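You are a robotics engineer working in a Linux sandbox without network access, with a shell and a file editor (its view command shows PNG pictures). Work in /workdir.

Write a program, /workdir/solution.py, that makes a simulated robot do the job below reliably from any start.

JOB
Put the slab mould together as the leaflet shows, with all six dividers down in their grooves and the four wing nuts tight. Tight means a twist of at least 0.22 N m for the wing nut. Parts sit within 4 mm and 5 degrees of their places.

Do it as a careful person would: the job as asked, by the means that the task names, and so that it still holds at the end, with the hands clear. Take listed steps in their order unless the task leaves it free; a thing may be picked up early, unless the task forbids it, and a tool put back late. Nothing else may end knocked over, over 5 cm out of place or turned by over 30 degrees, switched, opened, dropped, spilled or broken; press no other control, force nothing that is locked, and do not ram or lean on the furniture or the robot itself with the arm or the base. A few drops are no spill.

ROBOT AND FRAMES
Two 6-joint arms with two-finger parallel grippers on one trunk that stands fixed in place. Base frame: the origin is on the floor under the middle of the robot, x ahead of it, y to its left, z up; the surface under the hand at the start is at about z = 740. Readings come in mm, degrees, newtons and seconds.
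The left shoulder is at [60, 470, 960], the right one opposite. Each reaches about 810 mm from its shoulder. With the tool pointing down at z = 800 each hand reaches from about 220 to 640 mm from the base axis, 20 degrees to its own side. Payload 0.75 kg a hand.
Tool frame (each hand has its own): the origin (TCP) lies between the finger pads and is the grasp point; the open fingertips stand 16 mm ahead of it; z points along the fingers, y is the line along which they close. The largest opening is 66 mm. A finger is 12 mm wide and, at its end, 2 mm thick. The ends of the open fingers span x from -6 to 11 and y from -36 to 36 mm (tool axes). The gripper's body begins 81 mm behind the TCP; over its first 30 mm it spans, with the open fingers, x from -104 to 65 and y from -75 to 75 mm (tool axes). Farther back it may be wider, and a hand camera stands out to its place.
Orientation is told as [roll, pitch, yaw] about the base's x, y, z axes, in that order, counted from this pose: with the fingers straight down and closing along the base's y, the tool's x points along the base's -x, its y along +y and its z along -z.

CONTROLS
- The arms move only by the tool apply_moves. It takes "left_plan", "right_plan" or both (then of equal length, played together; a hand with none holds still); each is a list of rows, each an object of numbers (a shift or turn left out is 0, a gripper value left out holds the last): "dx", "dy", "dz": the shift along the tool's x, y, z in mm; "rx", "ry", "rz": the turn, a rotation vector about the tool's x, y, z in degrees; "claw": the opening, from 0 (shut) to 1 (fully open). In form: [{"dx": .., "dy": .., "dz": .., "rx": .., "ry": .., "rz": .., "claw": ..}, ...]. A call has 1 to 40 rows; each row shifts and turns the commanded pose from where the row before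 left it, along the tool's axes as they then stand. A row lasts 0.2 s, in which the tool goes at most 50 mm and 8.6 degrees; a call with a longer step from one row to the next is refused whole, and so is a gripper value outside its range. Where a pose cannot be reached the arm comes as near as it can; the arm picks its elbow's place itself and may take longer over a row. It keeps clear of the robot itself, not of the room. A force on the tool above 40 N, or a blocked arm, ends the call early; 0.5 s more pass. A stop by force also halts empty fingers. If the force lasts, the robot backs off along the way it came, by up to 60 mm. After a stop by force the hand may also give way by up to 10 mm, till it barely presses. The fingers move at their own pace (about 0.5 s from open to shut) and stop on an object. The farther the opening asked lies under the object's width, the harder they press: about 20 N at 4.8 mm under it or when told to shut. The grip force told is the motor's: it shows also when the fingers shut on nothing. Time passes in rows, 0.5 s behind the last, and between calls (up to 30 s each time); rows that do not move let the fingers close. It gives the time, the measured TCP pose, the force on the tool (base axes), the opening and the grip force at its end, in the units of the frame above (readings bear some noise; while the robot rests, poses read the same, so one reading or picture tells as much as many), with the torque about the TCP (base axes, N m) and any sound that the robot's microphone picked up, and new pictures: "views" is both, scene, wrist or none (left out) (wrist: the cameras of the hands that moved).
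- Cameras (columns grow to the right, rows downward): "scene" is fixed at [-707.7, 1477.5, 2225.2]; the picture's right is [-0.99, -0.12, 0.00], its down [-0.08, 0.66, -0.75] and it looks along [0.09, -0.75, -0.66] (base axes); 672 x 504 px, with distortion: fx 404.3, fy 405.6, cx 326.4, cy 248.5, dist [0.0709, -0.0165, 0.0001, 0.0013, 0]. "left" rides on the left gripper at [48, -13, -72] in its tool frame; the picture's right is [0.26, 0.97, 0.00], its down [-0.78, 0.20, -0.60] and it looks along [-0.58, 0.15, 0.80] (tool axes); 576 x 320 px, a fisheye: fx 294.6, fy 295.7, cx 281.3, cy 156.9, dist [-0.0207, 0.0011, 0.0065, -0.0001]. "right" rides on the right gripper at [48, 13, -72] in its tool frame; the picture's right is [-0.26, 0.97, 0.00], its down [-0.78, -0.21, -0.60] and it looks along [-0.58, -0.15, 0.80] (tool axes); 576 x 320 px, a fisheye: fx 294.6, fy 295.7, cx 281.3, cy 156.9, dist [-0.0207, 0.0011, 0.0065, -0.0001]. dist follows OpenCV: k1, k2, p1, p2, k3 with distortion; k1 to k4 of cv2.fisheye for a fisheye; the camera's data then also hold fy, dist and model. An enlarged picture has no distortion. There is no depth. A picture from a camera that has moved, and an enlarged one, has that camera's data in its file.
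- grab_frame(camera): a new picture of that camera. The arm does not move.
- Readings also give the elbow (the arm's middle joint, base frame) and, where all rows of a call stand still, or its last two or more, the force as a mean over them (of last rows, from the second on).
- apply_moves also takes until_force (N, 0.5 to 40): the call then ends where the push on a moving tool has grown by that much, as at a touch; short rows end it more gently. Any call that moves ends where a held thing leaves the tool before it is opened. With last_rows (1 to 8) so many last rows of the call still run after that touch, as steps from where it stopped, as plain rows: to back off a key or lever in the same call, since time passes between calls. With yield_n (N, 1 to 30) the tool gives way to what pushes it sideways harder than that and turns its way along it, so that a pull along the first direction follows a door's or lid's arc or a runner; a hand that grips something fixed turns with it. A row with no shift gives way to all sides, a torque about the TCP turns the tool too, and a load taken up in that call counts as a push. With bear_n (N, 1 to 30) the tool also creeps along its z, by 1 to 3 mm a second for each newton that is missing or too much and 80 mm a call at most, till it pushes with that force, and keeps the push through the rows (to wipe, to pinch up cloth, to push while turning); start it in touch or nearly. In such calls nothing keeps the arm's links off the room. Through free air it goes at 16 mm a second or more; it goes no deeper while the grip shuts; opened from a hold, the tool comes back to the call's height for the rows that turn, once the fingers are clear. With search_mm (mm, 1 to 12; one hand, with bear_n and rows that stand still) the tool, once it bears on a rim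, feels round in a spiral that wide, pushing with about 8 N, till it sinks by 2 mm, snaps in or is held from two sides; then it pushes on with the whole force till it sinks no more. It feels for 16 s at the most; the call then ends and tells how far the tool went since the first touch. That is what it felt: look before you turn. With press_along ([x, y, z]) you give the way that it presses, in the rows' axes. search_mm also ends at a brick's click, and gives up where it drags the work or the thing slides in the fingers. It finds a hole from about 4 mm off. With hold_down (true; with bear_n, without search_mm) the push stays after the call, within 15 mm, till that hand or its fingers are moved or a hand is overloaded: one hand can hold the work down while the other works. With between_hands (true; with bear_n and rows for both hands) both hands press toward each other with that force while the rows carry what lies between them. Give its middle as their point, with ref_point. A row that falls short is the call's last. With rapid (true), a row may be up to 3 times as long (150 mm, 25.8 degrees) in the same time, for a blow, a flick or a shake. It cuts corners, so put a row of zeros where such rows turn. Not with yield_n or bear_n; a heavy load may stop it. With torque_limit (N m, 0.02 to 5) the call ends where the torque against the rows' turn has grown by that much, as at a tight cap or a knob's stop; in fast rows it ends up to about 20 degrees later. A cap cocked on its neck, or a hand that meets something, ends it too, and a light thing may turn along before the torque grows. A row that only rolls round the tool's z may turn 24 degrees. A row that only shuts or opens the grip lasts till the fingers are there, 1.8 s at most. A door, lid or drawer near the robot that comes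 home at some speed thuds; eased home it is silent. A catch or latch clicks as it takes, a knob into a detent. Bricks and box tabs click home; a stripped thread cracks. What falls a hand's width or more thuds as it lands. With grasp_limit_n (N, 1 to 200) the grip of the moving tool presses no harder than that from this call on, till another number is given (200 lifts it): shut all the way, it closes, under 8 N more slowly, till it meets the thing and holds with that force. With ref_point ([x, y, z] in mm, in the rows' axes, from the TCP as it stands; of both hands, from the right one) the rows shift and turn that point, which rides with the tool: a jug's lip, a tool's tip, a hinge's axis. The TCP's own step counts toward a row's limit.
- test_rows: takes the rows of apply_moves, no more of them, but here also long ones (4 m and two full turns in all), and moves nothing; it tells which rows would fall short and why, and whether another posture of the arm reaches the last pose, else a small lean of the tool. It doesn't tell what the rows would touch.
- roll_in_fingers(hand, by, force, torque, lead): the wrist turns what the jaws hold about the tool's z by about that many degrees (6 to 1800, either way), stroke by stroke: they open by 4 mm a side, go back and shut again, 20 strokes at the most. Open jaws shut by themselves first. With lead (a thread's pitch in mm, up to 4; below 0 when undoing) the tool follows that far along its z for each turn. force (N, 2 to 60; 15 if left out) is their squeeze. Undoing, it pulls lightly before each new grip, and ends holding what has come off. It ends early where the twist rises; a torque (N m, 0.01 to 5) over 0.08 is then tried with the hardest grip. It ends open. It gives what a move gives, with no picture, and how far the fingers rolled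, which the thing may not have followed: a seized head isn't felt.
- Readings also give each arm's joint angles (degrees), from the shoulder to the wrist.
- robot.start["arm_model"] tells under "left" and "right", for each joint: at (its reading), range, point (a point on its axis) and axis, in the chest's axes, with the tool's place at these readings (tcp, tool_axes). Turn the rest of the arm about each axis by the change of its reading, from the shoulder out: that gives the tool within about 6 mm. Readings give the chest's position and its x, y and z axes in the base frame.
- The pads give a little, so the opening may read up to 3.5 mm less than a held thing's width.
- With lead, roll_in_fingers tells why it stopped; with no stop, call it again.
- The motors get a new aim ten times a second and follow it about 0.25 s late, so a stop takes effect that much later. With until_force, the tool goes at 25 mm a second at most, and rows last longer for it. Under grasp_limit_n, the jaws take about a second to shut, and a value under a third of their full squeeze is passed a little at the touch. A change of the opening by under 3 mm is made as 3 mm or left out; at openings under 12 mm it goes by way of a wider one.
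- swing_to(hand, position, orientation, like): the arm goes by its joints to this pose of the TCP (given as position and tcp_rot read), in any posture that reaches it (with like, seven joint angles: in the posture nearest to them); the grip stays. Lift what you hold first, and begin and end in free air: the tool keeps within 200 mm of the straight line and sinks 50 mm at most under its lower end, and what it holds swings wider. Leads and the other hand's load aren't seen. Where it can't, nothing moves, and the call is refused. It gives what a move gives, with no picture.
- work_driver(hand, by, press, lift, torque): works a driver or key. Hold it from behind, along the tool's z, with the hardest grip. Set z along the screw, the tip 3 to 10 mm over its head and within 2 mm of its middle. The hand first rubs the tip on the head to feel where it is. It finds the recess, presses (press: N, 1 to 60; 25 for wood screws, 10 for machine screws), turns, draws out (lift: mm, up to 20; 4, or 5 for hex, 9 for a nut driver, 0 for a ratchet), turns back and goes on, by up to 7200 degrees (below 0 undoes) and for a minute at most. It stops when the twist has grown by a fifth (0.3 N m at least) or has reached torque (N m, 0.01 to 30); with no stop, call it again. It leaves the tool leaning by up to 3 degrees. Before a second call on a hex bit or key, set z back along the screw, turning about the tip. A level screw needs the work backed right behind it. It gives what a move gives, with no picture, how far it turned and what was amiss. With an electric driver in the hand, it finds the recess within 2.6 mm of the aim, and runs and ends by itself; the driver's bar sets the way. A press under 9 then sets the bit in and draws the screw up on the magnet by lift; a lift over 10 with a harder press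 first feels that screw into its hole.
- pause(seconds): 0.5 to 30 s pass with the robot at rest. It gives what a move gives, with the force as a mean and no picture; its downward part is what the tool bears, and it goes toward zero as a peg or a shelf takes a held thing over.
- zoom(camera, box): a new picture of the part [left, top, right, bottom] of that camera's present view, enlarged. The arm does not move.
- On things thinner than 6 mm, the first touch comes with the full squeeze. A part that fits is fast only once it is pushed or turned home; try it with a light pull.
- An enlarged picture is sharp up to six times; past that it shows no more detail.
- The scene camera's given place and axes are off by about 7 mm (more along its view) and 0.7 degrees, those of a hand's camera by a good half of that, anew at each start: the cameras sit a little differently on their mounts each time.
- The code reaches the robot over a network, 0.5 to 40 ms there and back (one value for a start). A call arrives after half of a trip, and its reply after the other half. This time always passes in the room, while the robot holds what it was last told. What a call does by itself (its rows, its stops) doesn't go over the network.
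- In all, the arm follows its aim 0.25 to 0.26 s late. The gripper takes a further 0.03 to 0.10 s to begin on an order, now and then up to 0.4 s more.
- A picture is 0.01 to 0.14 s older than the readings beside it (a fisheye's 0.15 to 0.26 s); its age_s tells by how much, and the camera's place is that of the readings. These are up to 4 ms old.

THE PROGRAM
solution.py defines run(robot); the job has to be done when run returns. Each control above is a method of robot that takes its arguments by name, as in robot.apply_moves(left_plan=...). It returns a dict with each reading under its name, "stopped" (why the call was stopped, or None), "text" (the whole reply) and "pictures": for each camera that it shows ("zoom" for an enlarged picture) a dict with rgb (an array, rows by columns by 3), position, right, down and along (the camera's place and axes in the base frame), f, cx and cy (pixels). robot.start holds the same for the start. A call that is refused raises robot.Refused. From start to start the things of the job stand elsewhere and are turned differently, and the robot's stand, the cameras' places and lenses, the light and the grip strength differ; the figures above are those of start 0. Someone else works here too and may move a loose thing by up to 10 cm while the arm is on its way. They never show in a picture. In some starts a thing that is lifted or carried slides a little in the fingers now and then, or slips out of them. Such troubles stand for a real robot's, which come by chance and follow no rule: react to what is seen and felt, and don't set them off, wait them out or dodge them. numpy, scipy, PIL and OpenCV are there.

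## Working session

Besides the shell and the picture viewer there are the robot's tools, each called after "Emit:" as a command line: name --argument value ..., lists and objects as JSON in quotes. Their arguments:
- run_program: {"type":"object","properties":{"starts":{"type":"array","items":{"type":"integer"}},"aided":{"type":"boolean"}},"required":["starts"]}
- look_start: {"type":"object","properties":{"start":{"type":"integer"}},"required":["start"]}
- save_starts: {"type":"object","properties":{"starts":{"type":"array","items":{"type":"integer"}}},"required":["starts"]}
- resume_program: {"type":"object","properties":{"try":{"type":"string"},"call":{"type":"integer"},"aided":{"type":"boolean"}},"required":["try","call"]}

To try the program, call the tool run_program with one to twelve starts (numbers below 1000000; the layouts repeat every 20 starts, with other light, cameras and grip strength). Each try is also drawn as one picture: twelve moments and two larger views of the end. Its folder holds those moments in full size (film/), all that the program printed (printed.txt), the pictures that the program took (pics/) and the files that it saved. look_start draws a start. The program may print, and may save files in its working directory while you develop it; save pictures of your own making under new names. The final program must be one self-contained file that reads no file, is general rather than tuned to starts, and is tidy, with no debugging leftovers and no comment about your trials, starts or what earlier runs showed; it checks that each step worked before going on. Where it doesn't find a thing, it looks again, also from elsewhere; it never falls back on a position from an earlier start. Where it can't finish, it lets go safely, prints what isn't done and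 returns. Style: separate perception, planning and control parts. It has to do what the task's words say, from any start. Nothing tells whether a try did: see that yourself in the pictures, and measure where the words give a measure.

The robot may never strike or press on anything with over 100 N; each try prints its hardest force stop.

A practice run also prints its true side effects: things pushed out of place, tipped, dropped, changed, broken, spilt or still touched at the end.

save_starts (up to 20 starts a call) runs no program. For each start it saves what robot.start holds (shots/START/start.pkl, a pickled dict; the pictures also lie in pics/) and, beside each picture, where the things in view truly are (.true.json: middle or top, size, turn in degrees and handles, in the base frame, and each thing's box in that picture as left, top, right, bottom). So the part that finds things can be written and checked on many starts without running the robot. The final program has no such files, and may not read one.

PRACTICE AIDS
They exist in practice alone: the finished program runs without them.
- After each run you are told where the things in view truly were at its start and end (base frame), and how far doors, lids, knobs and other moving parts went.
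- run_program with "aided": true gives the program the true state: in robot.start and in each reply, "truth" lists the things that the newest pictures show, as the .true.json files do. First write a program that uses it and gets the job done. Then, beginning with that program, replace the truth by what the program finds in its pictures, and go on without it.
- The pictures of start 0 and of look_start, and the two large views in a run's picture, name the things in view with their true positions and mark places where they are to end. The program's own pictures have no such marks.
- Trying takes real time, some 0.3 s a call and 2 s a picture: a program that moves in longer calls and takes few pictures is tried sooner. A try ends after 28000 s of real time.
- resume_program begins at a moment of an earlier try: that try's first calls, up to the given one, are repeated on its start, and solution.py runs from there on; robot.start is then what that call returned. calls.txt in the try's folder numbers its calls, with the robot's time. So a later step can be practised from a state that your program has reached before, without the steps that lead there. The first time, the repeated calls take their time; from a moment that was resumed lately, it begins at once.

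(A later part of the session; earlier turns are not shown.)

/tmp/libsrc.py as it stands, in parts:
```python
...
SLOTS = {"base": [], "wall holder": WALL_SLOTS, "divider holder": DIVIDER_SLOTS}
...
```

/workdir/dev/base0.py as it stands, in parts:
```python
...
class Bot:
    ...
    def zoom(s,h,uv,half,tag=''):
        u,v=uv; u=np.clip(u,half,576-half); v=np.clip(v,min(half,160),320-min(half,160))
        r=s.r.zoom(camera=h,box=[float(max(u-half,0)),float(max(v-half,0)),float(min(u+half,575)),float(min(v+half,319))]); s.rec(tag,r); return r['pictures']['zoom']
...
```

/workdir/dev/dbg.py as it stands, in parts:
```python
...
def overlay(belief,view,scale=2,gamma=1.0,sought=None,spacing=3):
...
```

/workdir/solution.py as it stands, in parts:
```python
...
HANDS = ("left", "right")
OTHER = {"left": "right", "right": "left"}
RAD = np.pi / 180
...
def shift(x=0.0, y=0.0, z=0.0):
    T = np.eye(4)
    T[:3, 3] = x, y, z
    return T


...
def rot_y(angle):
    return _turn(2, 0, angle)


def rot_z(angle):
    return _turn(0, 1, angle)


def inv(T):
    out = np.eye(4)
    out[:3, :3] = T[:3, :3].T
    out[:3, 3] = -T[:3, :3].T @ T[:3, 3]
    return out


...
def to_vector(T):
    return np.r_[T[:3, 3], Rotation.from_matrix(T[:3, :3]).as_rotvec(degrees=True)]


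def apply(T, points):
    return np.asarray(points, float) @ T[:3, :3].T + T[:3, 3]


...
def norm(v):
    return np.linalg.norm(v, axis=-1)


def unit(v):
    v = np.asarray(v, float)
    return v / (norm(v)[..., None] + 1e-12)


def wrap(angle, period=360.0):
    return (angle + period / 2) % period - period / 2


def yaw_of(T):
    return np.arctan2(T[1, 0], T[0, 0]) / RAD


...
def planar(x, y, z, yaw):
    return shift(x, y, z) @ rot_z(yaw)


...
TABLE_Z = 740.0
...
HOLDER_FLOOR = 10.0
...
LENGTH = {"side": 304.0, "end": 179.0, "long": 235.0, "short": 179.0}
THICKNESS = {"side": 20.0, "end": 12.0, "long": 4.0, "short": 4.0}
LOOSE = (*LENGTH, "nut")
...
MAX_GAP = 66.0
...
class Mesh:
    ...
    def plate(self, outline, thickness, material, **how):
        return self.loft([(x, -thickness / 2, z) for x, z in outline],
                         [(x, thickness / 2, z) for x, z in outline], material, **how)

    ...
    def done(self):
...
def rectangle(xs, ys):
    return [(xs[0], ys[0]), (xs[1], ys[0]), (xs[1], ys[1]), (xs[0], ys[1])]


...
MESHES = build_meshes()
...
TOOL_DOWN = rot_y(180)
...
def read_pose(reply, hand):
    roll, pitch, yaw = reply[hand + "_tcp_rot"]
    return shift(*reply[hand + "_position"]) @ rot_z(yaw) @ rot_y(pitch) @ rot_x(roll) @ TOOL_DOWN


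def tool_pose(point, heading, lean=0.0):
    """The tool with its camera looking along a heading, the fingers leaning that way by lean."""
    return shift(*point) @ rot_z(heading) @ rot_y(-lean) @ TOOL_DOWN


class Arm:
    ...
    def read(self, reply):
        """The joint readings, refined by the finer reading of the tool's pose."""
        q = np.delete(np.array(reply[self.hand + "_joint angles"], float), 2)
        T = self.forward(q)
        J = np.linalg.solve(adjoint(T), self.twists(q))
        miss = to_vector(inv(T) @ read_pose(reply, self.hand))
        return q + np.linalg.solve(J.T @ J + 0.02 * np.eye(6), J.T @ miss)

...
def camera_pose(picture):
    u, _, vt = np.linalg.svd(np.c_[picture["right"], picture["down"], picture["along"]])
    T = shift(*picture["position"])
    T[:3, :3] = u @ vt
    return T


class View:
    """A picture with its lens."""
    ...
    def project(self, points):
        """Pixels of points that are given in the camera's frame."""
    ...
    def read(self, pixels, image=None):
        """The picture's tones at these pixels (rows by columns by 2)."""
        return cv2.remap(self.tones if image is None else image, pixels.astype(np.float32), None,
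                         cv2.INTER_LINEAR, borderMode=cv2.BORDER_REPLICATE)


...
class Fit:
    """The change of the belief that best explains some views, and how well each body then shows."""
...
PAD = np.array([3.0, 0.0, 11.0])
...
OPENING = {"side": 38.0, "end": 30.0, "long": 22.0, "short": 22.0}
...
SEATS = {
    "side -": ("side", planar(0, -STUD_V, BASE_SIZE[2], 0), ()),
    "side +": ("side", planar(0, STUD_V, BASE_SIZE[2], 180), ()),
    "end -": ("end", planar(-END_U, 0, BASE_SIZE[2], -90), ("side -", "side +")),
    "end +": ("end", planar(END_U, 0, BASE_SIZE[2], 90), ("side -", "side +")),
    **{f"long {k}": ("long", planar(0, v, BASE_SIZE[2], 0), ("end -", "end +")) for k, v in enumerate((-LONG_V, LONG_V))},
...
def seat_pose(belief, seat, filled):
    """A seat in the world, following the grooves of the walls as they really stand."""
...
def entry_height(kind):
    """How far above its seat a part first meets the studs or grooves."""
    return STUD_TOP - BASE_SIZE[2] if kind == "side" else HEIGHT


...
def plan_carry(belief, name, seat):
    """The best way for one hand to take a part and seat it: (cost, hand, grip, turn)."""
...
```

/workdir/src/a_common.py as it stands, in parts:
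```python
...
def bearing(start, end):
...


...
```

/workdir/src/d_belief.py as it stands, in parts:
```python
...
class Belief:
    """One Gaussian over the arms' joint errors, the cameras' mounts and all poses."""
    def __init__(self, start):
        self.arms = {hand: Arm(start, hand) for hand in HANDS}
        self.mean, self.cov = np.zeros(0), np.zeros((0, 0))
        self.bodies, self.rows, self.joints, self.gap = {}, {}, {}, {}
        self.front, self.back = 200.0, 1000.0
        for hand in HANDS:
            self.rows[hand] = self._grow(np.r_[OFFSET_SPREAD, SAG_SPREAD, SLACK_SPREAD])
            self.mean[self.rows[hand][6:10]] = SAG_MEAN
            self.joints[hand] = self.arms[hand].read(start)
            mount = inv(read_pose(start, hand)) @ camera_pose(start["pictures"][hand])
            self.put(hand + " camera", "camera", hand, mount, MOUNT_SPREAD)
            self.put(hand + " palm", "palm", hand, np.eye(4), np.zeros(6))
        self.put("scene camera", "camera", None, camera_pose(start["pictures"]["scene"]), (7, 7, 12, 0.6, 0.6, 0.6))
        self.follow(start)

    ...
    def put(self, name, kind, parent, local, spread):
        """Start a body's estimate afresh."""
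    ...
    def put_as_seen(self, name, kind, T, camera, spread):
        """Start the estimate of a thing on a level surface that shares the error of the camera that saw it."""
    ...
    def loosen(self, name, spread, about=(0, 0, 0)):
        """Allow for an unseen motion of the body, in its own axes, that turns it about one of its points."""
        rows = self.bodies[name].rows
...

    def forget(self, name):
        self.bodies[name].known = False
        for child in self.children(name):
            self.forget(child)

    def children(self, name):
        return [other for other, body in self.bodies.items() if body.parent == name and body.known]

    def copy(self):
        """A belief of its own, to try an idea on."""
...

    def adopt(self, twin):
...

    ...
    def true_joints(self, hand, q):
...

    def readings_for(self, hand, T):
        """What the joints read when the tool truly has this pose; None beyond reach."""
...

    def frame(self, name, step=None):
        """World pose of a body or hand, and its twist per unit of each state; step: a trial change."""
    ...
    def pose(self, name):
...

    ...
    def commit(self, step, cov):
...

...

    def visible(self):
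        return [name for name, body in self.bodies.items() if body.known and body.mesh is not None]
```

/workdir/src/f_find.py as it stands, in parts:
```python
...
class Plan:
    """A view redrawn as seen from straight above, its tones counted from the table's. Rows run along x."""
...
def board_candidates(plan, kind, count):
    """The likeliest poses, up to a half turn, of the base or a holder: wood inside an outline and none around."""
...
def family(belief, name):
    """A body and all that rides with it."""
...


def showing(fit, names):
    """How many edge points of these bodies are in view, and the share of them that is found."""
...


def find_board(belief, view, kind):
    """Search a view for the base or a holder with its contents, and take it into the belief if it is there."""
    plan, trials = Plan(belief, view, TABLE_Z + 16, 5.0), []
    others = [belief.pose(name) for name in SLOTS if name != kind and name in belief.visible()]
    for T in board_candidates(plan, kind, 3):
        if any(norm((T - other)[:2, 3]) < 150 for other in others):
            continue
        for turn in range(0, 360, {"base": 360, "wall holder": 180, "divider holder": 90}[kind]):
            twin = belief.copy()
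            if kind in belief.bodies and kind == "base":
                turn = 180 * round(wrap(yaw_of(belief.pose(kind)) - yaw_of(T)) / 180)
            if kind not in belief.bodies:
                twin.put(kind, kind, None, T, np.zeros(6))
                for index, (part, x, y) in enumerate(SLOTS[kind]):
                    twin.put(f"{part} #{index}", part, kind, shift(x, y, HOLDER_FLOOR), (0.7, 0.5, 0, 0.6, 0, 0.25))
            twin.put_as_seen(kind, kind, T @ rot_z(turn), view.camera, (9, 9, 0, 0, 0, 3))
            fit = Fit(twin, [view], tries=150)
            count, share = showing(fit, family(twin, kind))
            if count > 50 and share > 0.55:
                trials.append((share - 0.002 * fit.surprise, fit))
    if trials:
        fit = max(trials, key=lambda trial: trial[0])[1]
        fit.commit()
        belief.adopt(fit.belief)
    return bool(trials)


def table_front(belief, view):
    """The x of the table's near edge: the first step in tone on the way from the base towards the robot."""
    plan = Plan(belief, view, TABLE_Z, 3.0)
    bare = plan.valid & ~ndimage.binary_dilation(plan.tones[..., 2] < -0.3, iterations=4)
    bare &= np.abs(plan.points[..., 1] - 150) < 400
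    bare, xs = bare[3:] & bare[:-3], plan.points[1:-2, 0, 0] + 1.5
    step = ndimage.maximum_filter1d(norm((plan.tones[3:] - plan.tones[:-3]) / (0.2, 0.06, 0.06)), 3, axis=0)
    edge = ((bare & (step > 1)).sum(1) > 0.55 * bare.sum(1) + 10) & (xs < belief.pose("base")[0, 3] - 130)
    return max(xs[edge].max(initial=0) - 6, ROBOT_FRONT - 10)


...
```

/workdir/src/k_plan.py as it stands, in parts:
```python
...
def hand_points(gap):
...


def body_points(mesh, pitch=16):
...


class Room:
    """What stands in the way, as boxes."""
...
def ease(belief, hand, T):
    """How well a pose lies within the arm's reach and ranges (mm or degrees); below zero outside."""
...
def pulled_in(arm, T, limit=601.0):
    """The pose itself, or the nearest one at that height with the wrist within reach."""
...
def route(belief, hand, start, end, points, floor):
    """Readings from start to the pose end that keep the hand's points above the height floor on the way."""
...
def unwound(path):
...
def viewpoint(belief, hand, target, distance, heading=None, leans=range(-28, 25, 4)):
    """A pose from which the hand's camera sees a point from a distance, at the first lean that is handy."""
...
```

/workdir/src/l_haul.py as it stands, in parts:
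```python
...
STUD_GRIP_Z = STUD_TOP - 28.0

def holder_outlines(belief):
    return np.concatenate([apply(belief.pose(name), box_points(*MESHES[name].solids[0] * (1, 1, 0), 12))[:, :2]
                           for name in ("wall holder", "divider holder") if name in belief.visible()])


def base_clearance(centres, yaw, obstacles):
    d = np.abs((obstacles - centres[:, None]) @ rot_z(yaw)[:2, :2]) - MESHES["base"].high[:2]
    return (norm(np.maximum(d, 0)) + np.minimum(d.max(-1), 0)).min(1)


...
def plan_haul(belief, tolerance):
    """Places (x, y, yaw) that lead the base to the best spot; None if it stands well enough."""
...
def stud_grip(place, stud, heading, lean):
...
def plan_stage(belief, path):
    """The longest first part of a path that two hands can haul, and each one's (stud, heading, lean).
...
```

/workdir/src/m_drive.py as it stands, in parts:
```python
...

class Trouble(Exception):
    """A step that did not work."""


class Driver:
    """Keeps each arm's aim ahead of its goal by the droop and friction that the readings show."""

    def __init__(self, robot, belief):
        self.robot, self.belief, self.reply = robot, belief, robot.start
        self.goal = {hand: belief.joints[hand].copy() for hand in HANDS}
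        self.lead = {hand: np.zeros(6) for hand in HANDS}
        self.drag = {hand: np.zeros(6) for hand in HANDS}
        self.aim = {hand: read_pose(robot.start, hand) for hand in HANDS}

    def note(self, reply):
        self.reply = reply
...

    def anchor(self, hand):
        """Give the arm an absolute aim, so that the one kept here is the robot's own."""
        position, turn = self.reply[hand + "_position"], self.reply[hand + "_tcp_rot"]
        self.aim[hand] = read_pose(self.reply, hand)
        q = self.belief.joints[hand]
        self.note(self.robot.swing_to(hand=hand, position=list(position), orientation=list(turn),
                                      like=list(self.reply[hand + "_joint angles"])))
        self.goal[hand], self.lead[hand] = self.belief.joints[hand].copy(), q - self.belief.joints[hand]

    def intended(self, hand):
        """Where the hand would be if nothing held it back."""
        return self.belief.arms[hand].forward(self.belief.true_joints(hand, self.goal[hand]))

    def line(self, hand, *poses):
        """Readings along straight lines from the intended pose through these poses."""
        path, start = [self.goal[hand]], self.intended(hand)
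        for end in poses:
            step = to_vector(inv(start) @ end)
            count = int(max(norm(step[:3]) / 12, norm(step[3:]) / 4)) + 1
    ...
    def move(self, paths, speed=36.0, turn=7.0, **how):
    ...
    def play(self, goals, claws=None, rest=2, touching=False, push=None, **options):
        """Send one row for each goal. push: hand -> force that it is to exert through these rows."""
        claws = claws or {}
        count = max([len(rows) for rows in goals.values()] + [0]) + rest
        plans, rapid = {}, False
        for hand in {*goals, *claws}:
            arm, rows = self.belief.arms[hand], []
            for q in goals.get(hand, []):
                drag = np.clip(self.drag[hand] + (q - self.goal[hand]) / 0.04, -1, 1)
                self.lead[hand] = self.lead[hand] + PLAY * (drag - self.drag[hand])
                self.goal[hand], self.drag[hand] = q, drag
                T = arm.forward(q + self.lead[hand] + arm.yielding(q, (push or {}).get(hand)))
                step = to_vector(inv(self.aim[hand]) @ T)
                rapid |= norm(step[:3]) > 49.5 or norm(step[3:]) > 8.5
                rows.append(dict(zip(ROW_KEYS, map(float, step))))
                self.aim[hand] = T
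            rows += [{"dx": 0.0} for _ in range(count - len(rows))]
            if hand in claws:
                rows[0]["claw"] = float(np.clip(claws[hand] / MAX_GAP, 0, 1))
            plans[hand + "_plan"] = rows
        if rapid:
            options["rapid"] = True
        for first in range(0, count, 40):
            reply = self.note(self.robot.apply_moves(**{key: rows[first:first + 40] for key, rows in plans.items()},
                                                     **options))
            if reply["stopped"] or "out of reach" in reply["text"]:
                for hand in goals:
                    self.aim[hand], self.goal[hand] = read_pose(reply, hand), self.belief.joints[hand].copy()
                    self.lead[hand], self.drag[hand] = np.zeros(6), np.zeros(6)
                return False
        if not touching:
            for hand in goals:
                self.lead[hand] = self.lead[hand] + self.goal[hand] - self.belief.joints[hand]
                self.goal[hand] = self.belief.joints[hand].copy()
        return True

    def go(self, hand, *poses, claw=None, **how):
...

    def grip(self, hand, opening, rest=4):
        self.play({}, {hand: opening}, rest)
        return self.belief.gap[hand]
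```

```bash
cd /workdir; python3 - <<'E'
s=open('src/l_haul.py').read()
a=s.index('def holder_outlines'); b=s.index('def base_clearance')
s=s[:a]+'''def holder_outlines(belief):
    rings = [apply(belief.pose(name), [(x, y, 0) for x, y in rectangle(*MESHES[name].solids[0].T[:2])])[:, :2]
             for name in ("wall holder", "divider holder")]
    return np.concatenate([np.linspace(ring, np.roll(ring, 1, 0), 16, False).reshape(-1, 2) for ring in rings])


'''+s[b:]
open('src/l_haul.py','w').write(s)

s=open('src/f_find.py').read()
a=s.index('def find_board'); b=s.index('def table_front')
s=s[:a]+'''def find_board(belief, view, kind):
    """Search a view for the base or a holder with its contents: the best fit, on a copy of the belief, or None."""
    plan, trials = Plan(belief, view, TABLE_Z + 16, 5.0), []
    others = [belief.pose(name) for name in SLOTS if name != kind and name in belief.visible()]
    for T in board_candidates(plan, kind, 3 + len(others)):
        if any(norm((T - other)[:2, 3]) < 190 for other in others):
            continue
        turns = range(0, 360, 90 if kind == "divider holder" else 180)
        if kind == "base":
            turns = [180 * round(wrap(yaw_of(belief.pose(kind)) - yaw_of(T)) / 180) if kind in belief.bodies else 0]
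        for turn in turns:
            twin = belief.copy()
            twin.put_as_seen(kind, kind, T @ rot_z(turn), view.camera, (9, 9, 0, 0, 0, 3))
            for index, (part, x, y) in enumerate(SLOTS[kind]):
                name = f"{part} #{index}"
                if name not in belief.bodies or belief.bodies[name].parent == kind:
                    twin.put(name, part, kind, shift(x, y, HOLDER_FLOOR), (0.8, 0.5, 0, 0.6, 0, 0.25))
            fit = Fit(twin, [view], tries=150)
            count, share = showing(fit, family(twin, kind))
            if count > 50 and share > 0.55:
                trials.append((share - 0.002 * fit.surprise, fit))
    return max(trials, key=lambda trial: trial[0], default=(0, None))[1]


'''+s[b:]
open('src/f_find.py','w').write(s)

s=open('src/d_belief.py').read()
a=s.index('    def forget'); b=s.index('    def children')
s=s[:a]+'''    def forget(self, name):
        self.bodies[name].known = False

'''+s[b:]
s=s.replace('''    def visible(self):
        return [name for name, body in self.bodies.items() if body.known and body.mesh is not None]''','''    def visible(self):
        """The bodies with a mesh whose place is known."""
        return [name for name, body in self.bodies.items() if body.known and body.mesh is not None
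                and (body.parent not in self.bodies or self.bodies[body.parent].known)]''')
s=s.replace('''        self.put("scene camera", "camera", None, camera_pose(start["pictures"]["scene"]), (7, 7, 12, 0.6, 0.6, 0.6))
''','')
open('src/d_belief.py','w').write(s)

s=open('src/k_plan.py').read()
s+='''

def arm_balls(belief, hand, q, load):
    """Balls (x, y, z, radius) that cover the forearm, the hand and points on what it holds."""
    frames = belief.arms[hand].frames(belief.true_joints(hand, q))
    forearm = np.linspace(frames[2][:3, 3], frames[3][:3, 3], 4)
    return np.r_[np.c_[forearm, np.full(4, 50)], [(*apply(frames[5], (-15, 0, -110)), 105), (*frames[5][:3, 3], 45)],
                 np.c_[apply(frames[5], load), np.full(len(load), 20)]]


def balls_apart(first, second):
    return (norm(first[:, None, :3] - second[:, :3]) - first[:, None, 3] - second[:, 3]).min()
'''
open('src/k_plan.py','w').write(s)

s=open('src/m_drive.py').read()
s=s.replace('''class Trouble(Exception):
    """A step that did not work."""
''','''class Trouble(Exception):
    """A step that did not work."""


class Moved(Trouble):
    """A thing that is not where it was believed to be."""

    def __init__(self, name):
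        super().__init__(f"the {name} is not where it was")
        self.name = name
''')
a=s.index('    def anchor'); b=s.index('    def intended')
s=s[:a]+'''    def anchor(self, hand):
        """Give the arm the aim that is kept here as an absolute one, so that the two agree."""
        aim = self.aim[hand]
        turn = Rotation.from_matrix((aim @ TOOL_DOWN)[:3, :3]).as_euler("xyz", degrees=True)
        self.adrift.discard(hand)
        try:
            self.note(self.robot.swing_to(hand=hand, position=aim[:3, 3].tolist(), orientation=turn.tolist(),
                                          like=list(self.reply[hand + "_joint angles"])))
        except self.robot.Refused:
            return
        self.rebase(hand)

    def rebase(self, hand):
        """Take the place where the arm has come to rest as its goal."""
        self.lead[hand] = self.lead[hand] + self.goal[hand] - self.belief.joints[hand]
        self.goal[hand] = self.belief.joints[hand].copy()

'''+s[b:]
s=s.replace('''        self.aim = {hand: read_pose(robot.start, hand) for hand in HANDS}
''','''        self.aim = {hand: read_pose(robot.start, hand) for hand in HANDS}
        self.adrift = set(HANDS)
''')
s=s.replace('''                for hand in goals:
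                    self.aim[hand], self.goal[hand] = read_pose(reply, hand), self.belief.joints[hand].copy()
                    self.lead[hand], self.drag[hand] = np.zeros(6), np.zeros(6)
                return False
        if not touching:
            for hand in goals:
                self.lead[hand] = self.lead[hand] + self.goal[hand] - self.belief.joints[hand]
                self.goal[hand] = self.belief.joints[hand].copy()
        return True''','''                for hand in {*goals, *claws}:
                    self.aim[hand], self.goal[hand] = read_pose(reply, hand), self.belief.joints[hand].copy()
                    self.adrift.add(hand)
                return False
        if not touching:
            for hand in goals:
                self.rebase(hand)
        return True''')
s=s.replace('''    def grip(self, hand''','''    def lag(self, hand):
        """How far the hand is held back from its intended place."""
        return (self.belief.pose(hand) - self.intended(hand))[:3, 3]

    def grip(self, hand''')
open('src/m_drive.py','w').write(s)
E
cat > src/n_hands.py <<'E'
# ----------------------------------------------------------------------------
# Control: looking, travelling and settling
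# ----------------------------------------------------------------------------

class Hands(Driver):
    """The driver with eyes."""

    def __init__(self, robot, belief):
        super().__init__(robot, belief)
        self.lens = {hand: View(robot.start["pictures"][hand], hand) for hand in HANDS}
        for hand, view in self.lens.items():
            Fit(belief, [view], [hand + " finger+", hand + " finger-"]).commit()
            self.anchor(hand)

    def view(self, hand):
        return View(self.robot.grab_frame(camera=hand)["pictures"][hand], hand)

    def close_up(self, hand, point, radius):
        """An enlarged view of what lies within a radius of a point."""
        lens = self.lens[hand]
        local = apply(inv(self.belief.pose(lens.camera)), point)
        half = np.clip(radius * lens.focal[0] / norm(local), 48, lens.size[1] / 2 - 1)
        centre = np.clip(lens.project(local), half, lens.size - 1 - half)
        box = [float(x) for x in (*(centre - half), *(centre + half))]
        return View(self.robot.zoom(camera=hand, box=box)["pictures"]["zoom"], hand)

    def see(self, *views):
        """Update the belief from views, unless they show that the base or a holder has been moved."""
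        fit = Fit(self.belief, views)
        for board in set(SLOTS) & set(self.belief.visible()):
            count, share = showing(fit, family(self.belief, board))
            if count > 60 and share < 0.3:
                raise Moved(board)
        fit.commit()
        return fit

    def look(self, hand):
        return self.see(self.view(hand))

    def load_of(self, hand):
        """The name of the part that a hand holds, or None."""
        return next((name for name in self.belief.children(hand) if self.belief.bodies[name].kind in LOOSE), None)

    def load_points(self, hand, pitch):
        """Points on what a hand holds, in the tool's frame."""
        body = self.belief.bodies.get(self.load_of(hand))
        return np.zeros((0, 3)) if body is None else apply(body.local, body_points(body.mesh, pitch))

    def crosses(self, hand, path):
        """Whether a path comes too near the other arm."""
        other, load = OTHER[hand], self.load_points(hand, 50)
        there = arm_balls(self.belief, other, self.goal[other], self.load_points(other, 50))
        gaps = [balls_apart(arm_balls(self.belief, hand, q, load), there) for q in path]
        return min(gaps) < min(10, gaps[0] - 10)

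    def travel(self, targets, claws=None, wary=True):
        """Take hands over everything on the table to new poses."""
        floor = Room(self.belief).tops.max() + 16
        paths = {}
        for hand, T in targets.items():
            if ease(self.belief, hand, T) < -5:
                raise Trouble(f"a place is out of the {hand} hand's reach")
            points = np.r_[hand_points(self.belief.gap[hand]), self.load_points(hand, 16)]
            paths[hand] = route(self.belief, hand, self.goal[hand], T, points, floor)
            if wary and len(targets) == 1 and self.crosses(hand, paths[hand]):
                self.park(OTHER[hand])
        gentle = any(self.load_of(hand) for hand in targets)
        if not self.move(paths, speed=28.0 if gentle else 36.0, claws=claws):
            raise Trouble("an arm was stopped on its way")
        for hand in self.adrift & set(targets):
            if self.belief.pose(hand)[2, 3] > floor + 60:
                self.anchor(hand)

    def park(self, *hands):
        targets = {hand: tool_pose((290, self.belief.arms[hand].shoulder[1], 980), 0) for hand in hands}
        targets = {hand: T for hand, T in targets.items() if norm((T - self.belief.pose(hand))[:3, 3]) > 30}
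        if targets:
            self.travel(targets, {hand: MAX_GAP for hand in targets if not self.load_of(hand)}, wary=False)

    def nearer(self, point):
        return min(HANDS, key=lambda hand: norm(self.belief.arms[hand].shoulder - point))

    def view_of(self, hand, point, distance, **how):
        """Go to look at a point from a distance."""
        self.travel({hand: viewpoint(self.belief, hand, np.array(point, float), distance, **how)},
                    None if self.load_of(hand) else {hand: MAX_GAP})
        return self.view(hand)

    def attend(self, hand, point):
        """Bring the idle hand to where it watches the other one's work at a point."""
        heading = -68 * np.sign(self.belief.arms[hand].shoulder[1])
        T = viewpoint(self.belief, hand, point, 430, heading, (16, 22, 10, 28, 34))
        if norm((T - self.belief.pose(hand))[:3, 3]) > 55 or self.belief.gap[hand] < MAX_GAP - 5:
            self.travel({hand: T}, {hand: MAX_GAP})
            self.look(hand)

    def miss(self, hand, T):
        """The shift and turn, in world axes, that would take the hand to a pose."""
        now = self.belief.pose(hand)
        return np.r_[(T - now)[:3, 3], now[:3, :3] @ to_vector(inv(now) @ T)[3:]]

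    def settle(self, hand, T, within=1.0, tries=4, upright=1.5):
        """Nudge the hand till it reads as being at a pose. upright: the slack in height."""
        for _ in range(tries):
            miss = self.miss(hand, T)
            if norm(miss[:2]) < within and abs(miss[2]) < upright and norm(miss[3:]) < 0.6 * within:
                return
            self.go(hand, T, rest=1)

    def approach(self, hand, T, within=1.2):
        """Come down to a pose among other things, lining up first."""
        above = shift(z=26) @ T
        self.go(hand, above, rest=1)
        self.settle(hand, above, 2.0, upright=5)
        if not self.go(hand, T, speed=14, touching=True, rest=1) or self.lag(hand)[2] > 7:
            self.withdraw(hand, 45)
            raise Trouble(f"the {hand} hand met something on its way down")
        self.rebase(hand)
        self.settle(hand, T, within)

    def withdraw(self, hand, rise, speed=15.0):
        """Go straight up from where the hand is, as far as its reach allows."""
        self.go(hand, pulled_in(self.belief.arms[hand], shift(z=rise) @ self.belief.pose(hand)), speed=speed)
E
cat > src/p_haul.py <<'E'
# ----------------------------------------------------------------------------
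# Control: hauling the base
# ----------------------------------------------------------------------------

STUD_WIDTH, HAUL_FORCE = 6.0, 3.5


def haul(hands, path, grips):
    """Take two studs and draw the base along the places (x, y, yaw) of a path."""
    belief = hands.belief

    def poses():
        T = belief.pose("base")
        return {hand: stud_grip((*T[:2, 3], yaw_of(T)), *grips[hand]) for hand in HANDS}

    hands.park(*HANDS)
    hands.travel({hand: shift(z=60) @ T for hand, T in poses().items()}, dict.fromkeys(HANDS, 44))
    for hand in HANDS:
        hands.look(hand)
    for hand, T in poses().items():
        hands.approach(hand, T, 1.5)
    hands.play({}, dict.fromkeys(HANDS, 0), 4)
    held = all(abs(belief.gap[hand] - STUD_WIDTH) < 2.5 for hand in HANDS)
    if held:
        before = {hand: inv(belief.pose(hand)) @ belief.pose("base") @ shift(*grips[hand][0], STUD_GRIP_Z)
                  for hand in HANDS}
        for part in np.array_split(path[1:], len(path) // 9 + 1):
            targets = {hand: [stud_grip(place, *grips[hand]) for place in part] for hand in HANDS}
            push = {hand: HAUL_FORCE * unit((targets[hand][-1] - hands.intended(hand))[:3, 3]) for hand in HANDS}
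            if not hands.move({hand: hands.line(hand, *targets[hand]) for hand in HANDS}, speed=7, touching=True,
                              push=push, rest=0):
                break
        a, b = (np.array([*grips[hand][0], 0]) for hand in HANDS)
        p, q = ((belief.pose(hand) @ before[hand])[:3, 3] for hand in HANDS)
        T = planar(*(p + q)[:2] / 2, TABLE_Z, bearing(p, q) - bearing(a, b)) @ shift(*-(a + b) / 2)
        belief.put("base", "base", None, T, (4, 4, 0, 0, 0, 1.5))
        hands.move({hand: hands.line(hand, belief.pose(hand)) for hand in HANDS}, touching=True, rest=0)
    hands.play({}, dict.fromkeys(HANDS, 44), 3)
    hands.move({hand: hands.line(hand, pulled_in(belief.arms[hand], shift(z=80) @ belief.pose(hand))) for hand in HANDS})
    belief.loosen("base", (1.5, 1.5, 0, 0, 0, 0.5))
    for hand in HANDS:
        hands.look(hand)
    if not held:
        raise Trouble("a hand missed its stud")
E
cat > src/q_plates.py <<'E'
# ----------------------------------------------------------------------------
# Control: taking, passing and seating walls and dividers
# ----------------------------------------------------------------------------

def let_slip(belief, name, amount):
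    """Allow for a held plate having slid and pivoted between the pads."""
    belief.loosen(name, np.multiply(amount, (1, 0, 1, 0, 1, 0)) + (0, 0.03, 0, 0.08, 0, 0.05),
                  apply(inv(belief.bodies[name].local), PAD))


def clasp(hands, hand, name):
    """Shut the fingers on a plate. They set its plane; its place within that plane is as believed."""
    belief, kind = hands.belief, hands.belief.bodies[name].kind
    if abs(hands.grip(hand, 0) + 0.8 - THICKNESS[kind]) > 2.0:
        hands.grip(hand, OPENING[kind])
        hands.withdraw(hand, 50)
        raise Trouble(f"the {hand} hand did not get hold of the {name}")
    local = inv(belief.pose(hand)) @ belief.pose(name)
    pad = apply(inv(local), PAD) * (1, 0, 1)
    x, y = unit(local[:3, 0] * (1, 0, 1)), np.array([0, np.sign(local[1, 1]), 0])
    local = shift(*PAD)
    local[:3, :3] = np.c_[x, y, np.cross(x, y)]
    belief.put(name, kind, hand, local @ shift(*-pad), np.zeros(6))
    belief.loosen(name, (1.0, 0.25, 1.0, 0.4, 0.8, 0.3), pad)


def take_plate(hands, hand, name, grip):
    belief, kind = hands.belief, hands.belief.bodies[name].kind
    hands.travel({hand: shift(z=45) @ belief.pose(name) @ grip}, {hand: OPENING[kind]})
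    count, share = showing(hands.look(hand), [name])
    if count > 25 and share < 0.25:
        raise Moved(belief.bodies[name].parent or name)
    hands.approach(hand, belief.pose(name) @ grip)
    hands.look(hand)
    hands.settle(hand, belief.pose(name) @ grip, 1.5)
    clasp(hands, hand, name)
    hands.withdraw(hand, 32, speed=10)
    hands.look(hand)


def pass_plate(hands, name, carry):
    """Hand a plate over in the air to the hand that is to seat it."""
    belief, kind = hands.belief, hands.belief.bodies[name].kind
    taker, giver = carry.hand, OTHER[carry.hand]
    outward = shift(y=150 * np.sign(belief.arms[taker].shoulder[1]))
    hands.travel({giver: carry.meeting @ inv(belief.bodies[name].local)})
    let_slip(belief, name, 2.0)
    hands.travel({taker: shift(z=70) @ outward @ belief.pose(name) @ carry.grip}, {taker: OPENING[kind] + 8}, wary=False)
    hands.look(taker)
    hands.go(taker, shift(z=55) @ belief.pose(name) @ carry.grip, speed=20)
    hands.see(hands.view(taker), hands.view(giver))
    hands.approach(taker, belief.pose(name) @ carry.grip)
    hands.look(taker)
    hands.settle(taker, belief.pose(name) @ carry.grip, 1.2)
    clasp(hands, taker, name)
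    hands.grip(giver, OPENING[kind] + 8, 3)
    away = belief.pose(giver) @ shift(z=-45)
    hands.go(giver, away, inv(outward) @ shift(z=30) @ away, speed=20)
    let_slip(belief, name, 1.0)


class Seating:
    """Lowers a held plate into its seat, while the other hand's camera watches."""

    def __init__(self, hands, hand, name, seat):
        self.hands, self.belief, self.hand, self.name, self.seat = hands, hands.belief, hand, name, seat
        self.kind = self.belief.bodies[name].kind
        self.entry = entry_height(self.kind)
        self.corners = np.array([(x * (LENGTH[self.kind] / 2 - 3), 0, 0) for x in (-1, 1)])

    def at(self, rise, sides=(0, 0), along=0.0):
        """The hand's pose with the plate this high above its seat and its two ends this far to the side."""
        yaw = (sides[1] - sides[0]) / LENGTH[self.kind] / RAD
        return self.seat() @ planar(along, np.mean(sides), rise, yaw) @ inv(self.belief.bodies[self.name].local)

    def ends(self):
        """Where the plate's two lower corners are, counted from their seats."""
        return apply(inv(self.seat()) @ self.belief.pose(self.name), self.corners) - self.corners

    def views(self):
        middle = apply(self.belief.pose(self.name), (0, 0, 15))
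        return self.hands.view(self.hand), self.hands.close_up(OTHER[self.hand], middle, LENGTH[self.kind] / 2 + 25)

    def check(self, slip, touched=True):
        let_slip(self.belief, self.name, slip)
        if touched:
            nudge_mould(self.belief)
        self.hands.see(*self.views())
        return self.ends()

    def peck(self, attempt):
        """Come down onto the grooves or studs with a shiver, which grows with the attempts."""
        width = (0.0, 0.8, 1.4)[min(attempt, 2)] if self.kind == "side" else min(1.2 + 0.3 * attempt, 2.0)
        bias = np.array([(0, 0), (0, 0), (1, -1), (-1, 1), (1, 1), (-1, -1), (2, -2), (-2, 2)][attempt % 8]) * 1.2
        rows = []
        for k in range(20):
            sides = bias + width * (np.sin(k * np.pi / 2) + 0.6 * np.sin(k * np.pi / 3) * np.array([-1, 1])) * (k < 18)
            rows.append(self.belief.readings_for(self.hand, self.at(self.entry + 3 - 0.55 * (k + 1), sides)))
        self.shiver(rows)

    def sweep(self, ends):
        """With one end in, swing the other to and fro over its groove or stud."""
        free, rise = np.eye(2)[ends[:, 2].argmax()], ends[:, 2].mean()
        swings = [1, 2, 3, 4, 3, 2, 1, 0, -1, -2, -3, -4, -5, -4, -3, -2, -1, 0, 1, 2, 3, 4, 5, 3, 1, 0]
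        level = inv(self.at(rise)) @ self.belief.pose(self.hand)
        pitch = self.seat() @ shift(z=rise) @ rot_y(np.arctan(-np.diff(ends[:, 2])[0] / LENGTH[self.kind]) / RAD)
        level = inv(self.at(rise)) @ pitch @ inv(self.belief.bodies[self.name].local)
        self.shiver([self.belief.readings_for(self.hand, self.at(rise - 3 - 0.15 * k, swing * free) @ level)
                     for k, swing in enumerate(swings)])

    def shiver(self, rows):
        if any(q is None for q in rows):
            raise Trouble(f"the seat of the {self.name} is out of reach")
        self.hands.play({self.hand: unwound([self.hands.goal[self.hand], *rows])[1:]}, touching=True)

    def enter(self, attempt):
        """Try once to get both ends in."""
        hands, hand = self.hands, self.hand
        hands.go(hand, self.at(self.entry + 6), speed=10)
        self.check(0.7, touched=False)
        hands.settle(hand, self.at(self.entry + 5), 1.0, 3, 2.0)
        self.peck(attempt)
        ends = self.check(2.0)
        for _ in range(2):
            if ends[:, 2].min() < self.entry - 4 < ends[:, 2].max() + 1 and np.abs(ends[ends[:, 2].argmin(), 1]) < 2.5:
                self.sweep(ends)
                ends = self.check(2.0)
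        return ends[:, 2].max() < self.entry - 3 and np.abs(ends[:, 1]).max() < 3

    def lower(self):
        """Push the plate home in strokes, levelling it anew wherever it sticks."""
        hands, hand, height, stuck = self.hands, self.hand, self.ends()[:, 2].mean(), 0
        while stuck < 3:
            height = max(height - 14, -3) if height > 17 else -3
            free = hands.go(hand, self.at(height), speed=5, touching=True, rest=2) and hands.lag(hand)[2] < 6
            if height < 0 or not free:
                ends = self.check(1.5)
                if ends[:, 2].max() < 4.5:
                    return True
                height, stuck = ends[:, 2].mean(), stuck + 1
                hands.go(hand, self.at(height + 3), speed=5, touching=True, rest=0)
        return False

    def insert(self):
        self.hands.attend(OTHER[self.hand], apply(self.seat(), (0, 0, self.entry)))
        self.hands.travel({self.hand: self.at(self.entry + 16)})
        self.check(2.5, touched=False)
        for attempt in range(8):
            if self.enter(attempt) and self.lower():
                return
            self.hands.withdraw(self.hand, self.entry + 8 - self.ends()[:, 2].min(), speed=8)
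        raise Trouble(f"the {self.name} does not go in")

    def release(self):
        """Let go, rise, and see that the plate stands in its seat."""
        hands, belief, hand, name = self.hands, self.belief, self.hand, self.name
        hands.go(hand, belief.pose(hand), touching=True, rest=0)
        hands.grip(hand, THICKNESS[self.kind] + 10, 3)
        local = inv(belief.pose("base")) @ self.seat()
        belief.put(name, self.kind, "base", local, (0.8, 0.5, 1.5, 0.6, 0.8, 0.2))
        hands.go(hand, pulled_in(belief.arms[hand], shift(z=60) @ belief.pose(hand)), speed=15)
        hands.grip(hand, MAX_GAP, 2)
        nudge_mould(belief)
        count, share = showing(hands.see(*self.views()), [name])
        ends = self.ends()
        if share < 0.3 or ends[:, 2].max() > 3.2:
            raise Trouble(f"the {name} is not down in its seat")
        rest = planar(*ends[:, :2].mean(0).clip(-1.5, 1.5), 0, np.diff(ends[:, 1])[0].clip(-1.5, 1.5) / LENGTH[self.kind] / RAD)
        belief.put(name, self.kind, "base", local @ rest, (0.5, 0.3, 0.2, 0.5, 0.1, 0.15))


def nudge_mould(belief):
    """Allow for the base and the parts on it having been jogged."""
    belief.loosen("base", (0.4, 0.4, 0, 0, 0, 0.12))
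    for name in belief.children("base"):
        if belief.bodies[name].kind != "nut":
            belief.loosen(name, (0.2, 0.15, 0, 0.15, 0, 0.05))
E
sed -i '/level = inv(self.at(rise)) @ self.belief.pose(self.hand)/d' src/q_plates.py
cat > src/z_job.py <<'E'
# ----------------------------------------------------------------------------
# The job
# ----------------------------------------------------------------------------

SEARCH_SPOTS = [(470, 430), (460, -200), (480, 130), (450, -30), (470, 290), (450, -400), (470, 600), (600, 130)]
ATTEMPTS = 5


class Job:
    def __init__(self, robot):
        self.belief = Belief(robot.start)
        self.hands = Hands(robot, self.belief)
        self.filled, self.fastened, self.done = {}, {}, []

    def search(self, kind):
        """Find the base or a holder: where it was last, else all over the table."""
        belief, hands = self.belief, self.hands
        spots = SEARCH_SPOTS
        if kind in belief.bodies:
            spots = [belief.pose(kind)[:2, 3]] + sorted(spots, key=lambda spot: norm(belief.pose(kind)[:2, 3] - spot))
            belief.forget(kind)
        others = [belief.pose(name)[:2, 3] for name in SLOTS if name in belief.visible()]
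        for spot, distance in itertools.product(spots, (470,)):
            if any(norm(other - spot) < 120 for other in others):
                continue
            for _ in range(3):
                point = np.array([*spot, TABLE_Z])
                fit = find_board(belief, hands.view_of(hands.nearer(point), point, distance), kind)
                if fit is None:
                    break
                found = fit.belief.pose(kind)[:2, 3]
                if norm(found - spot) < 75:
                    fit.commit()
                    belief.adopt(fit.belief)
                    return
                spot = found
        raise Trouble(f"the {kind} can't be found")

    def survey(self):
        """Find the things and the table's edge, and learn the arms' errors by looking from many postures."""
        belief, hands, fronts = self.belief, self.hands, []
        hands.park(*HANDS)
        for kind in ("wall holder", "divider holder", "base"):
            if kind not in belief.visible():
                self.search(kind)
        for hand in HANDS:
            shoulder, base = belief.arms[hand].shoulder, belief.pose("base")[:3, 3]
            holder = min((belief.pose(name)[:3, 3] for name in SLOTS if name != "base"), key=lambda p: norm(p - shoulder))
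            ahead = bearing(shoulder, holder)
            for point, distance, how in ((holder, 380, {}), (base - (60, 0, 0), 420, {}),
                                         ((300, 0.43 * shoulder[1], TABLE_Z), 380, {}),
                                         (holder - (50, 0, 0), 290, {"heading": ahead - 75, "leans": (16, 8, 0, -8)}),
                                         (holder - (50, 0, 0), 290, {"heading": ahead + 75, "leans": (-12, -4, 4, 12)})):
                view = hands.view_of(hand, point, distance, **how)
                hands.see(view)
                if not how and point is not holder:
                    fronts.append(table_front(belief, view))
            hands.park(hand)
        belief.front = np.median(fronts)
        belief.back = apply(belief.pose("base"), MESHES["base"].tris.reshape(-1, 3))[:, 0].max() + 15

    def place_base(self):
        """Bring the base to where the hands reach all four studs from straight above."""
        for stage in range(6):
            path = plan_haul(self.belief, 6 + 3 * stage)
            if path is None:
                return
            path, grips = plan_stage(self.belief, path)
            if path is None:
                raise Trouble("no two studs of the base are within reach")
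            haul(self.hands, path, grips)

    def fill(self, seat):
        """Put a wall or a divider into its seat."""
        belief, hands, kind = self.belief, self.hands, SEATS[seat][0]
        names = [name for name in belief.visible()
                 if belief.bodies[name].kind == kind and name not in self.filled.values()]
        names = [name for name in names if belief.bodies[name].parent not in ("wall holder", "divider holder")] or names
        carry = plan_carry(belief, names, seat_pose(belief, seat, self.filled))
        if carry.name is None:
            raise Trouble(f"no way to bring a part to the seat '{seat}'")
        if carry.meeting is None:
            take_plate(hands, carry.hand, carry.name, carry.grip)
        else:
            take_plate(hands, OTHER[carry.hand], carry.name, carry.giver_grip)
            pass_plate(hands, carry.name, carry)
        seating = Seating(hands, carry.hand, carry.name, lambda: seat_pose(belief, seat, self.filled) @ carry.turn)
        seating.insert()
        seating.release()
        self.filled[seat] = carry.name

    def steps(self):
        return ([("the survey", self.survey, ()), ("the base", self.place_base, ())]
                + [(seat, self.fill, (seat,)) for seat in SEATS])

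    def work(self):
        for label, step, arguments in self.steps():
            if label not in self.done:
                step(*arguments)
                self.done.append(label)


def run(robot):
    Job(robot).work()
E
cat > dev/harness.py <<'E'

# ---- DEV HARNESS ----
import pickle, time, traceback, os, builtins, sys, glob
np.set_printoptions(suppress=True,precision=2,linewidth=200)
TRACE=open('trace.txt','w')
def tr(*a): builtins.print(f'#{REC.n}',*a,file=TRACE,flush=True)
def print(*a): builtins.print(*a); tr('PRINT',*a)
class Rec:
    def __init__(s,robot):
        s._r=robot; s.start=robot.start; s.Refused=robot.Refused; s.log=[('start',{},s.pack(robot.start))]; s.n=0; s.pics=0; s.truth=[]
    def pack(s,rep):
        rep=dict(rep); rep['pictures']={k:{**p,'rgb':cv2.imencode('.jpg',np.ascontiguousarray(p['rgb']),[1,97])[1]} for k,p in rep.get('pictures',{}).items()}
        return rep
    def __getattr__(s,name):
        def f(**kw):
            try: rep=getattr(s._r,name)(**kw)
            except s._r.Refused as e:
                tr('REFUSED',name,e); s.n+=1; s.log.append((name,kw,str(e))); raise
            s.n+=1; s.log.append((name,kw,s.pack(rep))); s.pics+=len(rep.get('pictures',{}))
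            if rep.get('truth'): s.truth=rep['truth']
            ex=[x for x in rep['text'].split('\n') if not x.startswith(('left_','right_','time_s','chest','pictures','truth','stops so far')) and 'joints allow' not in x]
            if (ex or rep.get('stopped')) and name not in('zoom','grab_frame'): tr(f'!! {name}:',ex)
            return rep
        return f
    def save(s): pickle.dump(s.log,open('log.pkl','wb'))
def dump_belief(B):
    d=dict(vars(B)); d['bodies']={n:{k:v for k,v in vars(b).items() if k!='mesh'} for n,b in B.bodies.items()}; d['arms']={h:vars(a) for h,a in B.arms.items()}
    return copy.deepcopy(d)
def load_belief(d):
    B=Belief.__new__(Belief); vars(B).update(copy.deepcopy(d))
    def mk(c,v): o=c.__new__(c); vars(o).update(v); return o
    B.bodies={n:mk(Body,{**v,'mesh':MESHES.get(v['kind'])}) for n,v in B.bodies.items()}; B.arms={h:mk(Arm,v) for h,v in B.arms.items()}
    return B
def checkpoint(job,tag=''):
    H=dict(vars(job.hands)); [H.pop(k) for k in('robot','belief')]; H['lens']={h:vars(v) for h,v in H['lens'].items()}; H['reply']={k:v for k,v in H['reply'].items() if k!='pictures'}
    pickle.dump((dump_belief(job.belief),H,{k:v for k,v in vars(job).items() if k not in('belief','hands')},REC.n),open(f'ck{REC.n}.pkl','wb')); tr('CHECKPOINT',tag,job.done[-1:], 't',job.hands.reply['time_s'])
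def restore(path,robot):
    b,H,J,n=pickle.load(open(path,'rb')); job=Job.__new__(Job); vars(job).update(J); job.belief=load_belief(b)
    job.hands=Hands.__new__(Hands); vars(job.hands).update(H,robot=robot,belief=job.belief)
    for h,v in H['lens'].items(): o=View.__new__(View); vars(o).update(v); job.hands.lens[h]=o
    if robot is not None: robot.n=n
    return job
class Done(list):
    def append(s,x): list.append(s,x); JOB.done=list(s); checkpoint(JOB); JOB.done=s
_commit=Fit.commit
def _dbg_commit(self):
    _commit(self)
    if 'REC' in globals():
        tr('   fit',' '.join(f'{n}:{c}/{sh:.2f}' for n,(c,sh) in sorted(self.seen.items()) if c>9 and 'finger' not in n),f'z2 {self.surprise:.0f}')
        if globals().get('DRAW',True):
            for i,e in enumerate(self.edges):
                v=e.view; cv2.imwrite(f'o{REC.n:04d}_{i}.jpg',overlay(self.belief,v,1.5 if v.dist is not None else 1),[1,85])
Fit.commit=_dbg_commit
def traced(owner,name,after=None,before=None):
    g=globals(); f=g[name] if owner is None else getattr(owner,name)
    def w(*a,**k):
        if before: before(*a,**k)
        r=f(*a,**k)
        if after: after(r,*a,**k)
        return r
    if owner is None: g[name]=w
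    else: setattr(owner,name,w)
def true_near(kind,p):
    c=[t for t in REC.truth if kind in t['name']]
    if not c: return ''
    t=min(c,key=lambda t:norm(np.array(t['centre'])-p)); return f"true-est {(np.array(t['centre'])-p).round(1)} yaw {t['yaw']} tilt {t['tilt']}"
def _chk(r,s,*a,**k):
    B=s.belief; G=inv(B.bodies[s.name].local)
    tr('check ends',r.ravel().round(1),'lag',s.hands.lag(s.hand).round(1),'pad',apply(G,PAD).round(1),'lean',round(np.degrees(np.arcsin(G[0,2])),1),'gap',B.gap[s.hand],true_near(s.kind,apply(B.pose(s.name),(0,0,25))),round(yaw_of(B.pose(s.name)),1))
traced(Seating,'check',_chk)
traced(Seating,'peck',before=lambda s,a:tr('peck',a,s.ends().ravel().round(1)))
traced(Seating,'sweep',before=lambda s,e:tr('sweep'))
traced(Seating,'lower',lambda r,s:tr('lowered',r))
traced(Seating,'release',lambda r,s:tr('released',s.name,s.ends().ravel().round(1)))
traced(None,'plan_carry',lambda c,B,n,s:tr('== carry',c.name,c.hand,round(c.cost),None if c.name is None else apply(c.grip,PAD).round(),'pass' if c.meeting is not None else ''))
traced(None,'clasp',lambda r,H,h,n:tr('clasp',h,n,'gap',H.belief.gap[h]))
traced(None,'haul',lambda r,H,p,g:tr('hauled to',p[-1].round(),'at',H.belief.pose('base')[:2,3].round(),round(yaw_of(H.belief.pose('base')),1),g))
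traced(Job,'search',lambda r,j,k:tr('found',k,j.belief.pose(k)[:2,3].round(),round(yaw_of(j.belief.pose(k)))))
traced(Job,'survey',lambda r,j:tr('front',j.belief.front,'back',j.belief.back,*[(k,j.belief.pose(k)[:2,3].round(1)) for k in SLOTS]))
def run(robot):
    global REC,JOB
    REC=Rec(robot); t0=time.time()
    try:
        JOB=restore(glob.glob('/workdir/runs/'+RESUME)[0],REC) if globals().get('RESUME') else Job(REC)
        JOB.done=Done(JOB.done)
        globals().get('experiment',Job.work)(JOB)
    except Exception: print(traceback.format_exc()[-900:])
    finally:
        REC.save(); builtins.print(os.getcwd()[-14:],'calls',REC.n,'pics',REC.pics,'real',round(time.time()-t0),'cpu',round(time.process_time()),'done',len(JOB.done))
E
cat > dev/build.py <<'E'
import sys,glob
src='\n\n'.join(open(f).read().strip('\n')+'\n' for f in sorted(glob.glob('/workdir/src/*.py')))
if sys.argv[1:]!=['final']:
    src+='\n\n'+open('/workdir/dev/dbg.py').read()+open('/workdir/dev/harness.py').read()
    for a in sys.argv[1:]: src+=(open(a).read() if a.endswith('.py') else a)+'\n'
compile(src,'solution.py','exec')
open('/workdir/solution.py','w').write(src); print(len(src.split('\n')),'lines')
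E
python3 dev/build.py; python3 -m pyflakes solution.py 2>&1 | head
```

```text
2084 lines
python3.13: No module named pyflakes
```

Emit:
run_program --starts '[0]' --aided true

```text
start 0: the program ran to its end; ended at 639 s after 451 calls; force stops 0; side effects: none; picture: runs/014_start0/film.png
truly, at the start (base frame, mm): slab mould base middle [455.0, 31.0, 780.0], turned -86.0 degrees; mould side middle [412.0, 411.0, 775.0], turned 3.0 degrees; mould end middle [471.0, 318.0, 775.0], turned 3.0 degrees; long divider middle [379.0, -191.0, 775.0], turned 5.0 degrees; mould side middle [414.0, 361.0, 775.0], turned 3.0 degrees; mould end middle [474.0, 274.0, 775.0], turned 3.0 degrees; long divider middle [382.0, -230.0, 775.0], turned 5.0 degrees; short divider middle [385.0, -270.0, 775.0], turned 5.0 degrees; short divider middle [389.0, -310.0, 775.0], turned 5.0 degrees; short divider middle [392.0, -350.0, 775.0], turned 5.0 degrees; short divider middle [396.0, -390.0, 775.0], turned 5.0 degrees; wing nut middle [348.0, 314.0, 762.0], turned 3.0 degrees; wing nut middle [351.0, 267.0, 762.0], turned 3.0 degrees; wing nut middle [292.0, 311.0, 762.0], turned 3.0 degrees; wing nut middle [273.0, 242.0, 758.0], turned -9.0 degrees; divider holder middle [387.0, -290.0, 752.0], turned -85.0 degrees
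truly, at the end (base frame, mm): slab mould base middle [364.0, 27.0, 780.0], turned -90.0 degrees; mould side middle [268.0, 28.0, 783.0], turned -90.0 degrees; mould end middle [366.0, 147.0, 783.0], turned 180.0 degrees; long divider middle [393.0, 27.0, 783.0], turned -91.0 degrees; mould side middle [459.0, 26.0, 783.0], turned 90.0 degrees; mould end middle [362.0, -92.0, 783.0], turned -1.0 degrees; long divider middle [335.0, 27.0, 783.0], turned -91.0 degrees; short divider middle [362.0, -42.0, 783.0], turned 180.0 degrees; short divider middle [365.0, 5.0, 783.0], turned 180.0 degrees; short divider middle [365.0, 50.0, 783.0], turned 179.0 degrees; short divider middle [366.0, 95.0, 783.0], turned 180.0 degrees; wing nut middle [348.0, 314.0, 762.0], turned 3.0 degrees; wing nut middle [351.0, 267.0, 762.0], turned 3.0 degrees; wing nut middle [292.0, 311.0, 762.0], turned 3.0 degrees; wing nut middle [270.0, 243.0, 758.0], turned -9.0 degrees; wall holder middle [415.0, 341.0, 752.0], turned -87.0 degrees
uns/014_start0 calls 451 pics 185 real 798 cpu 54 done 12
```

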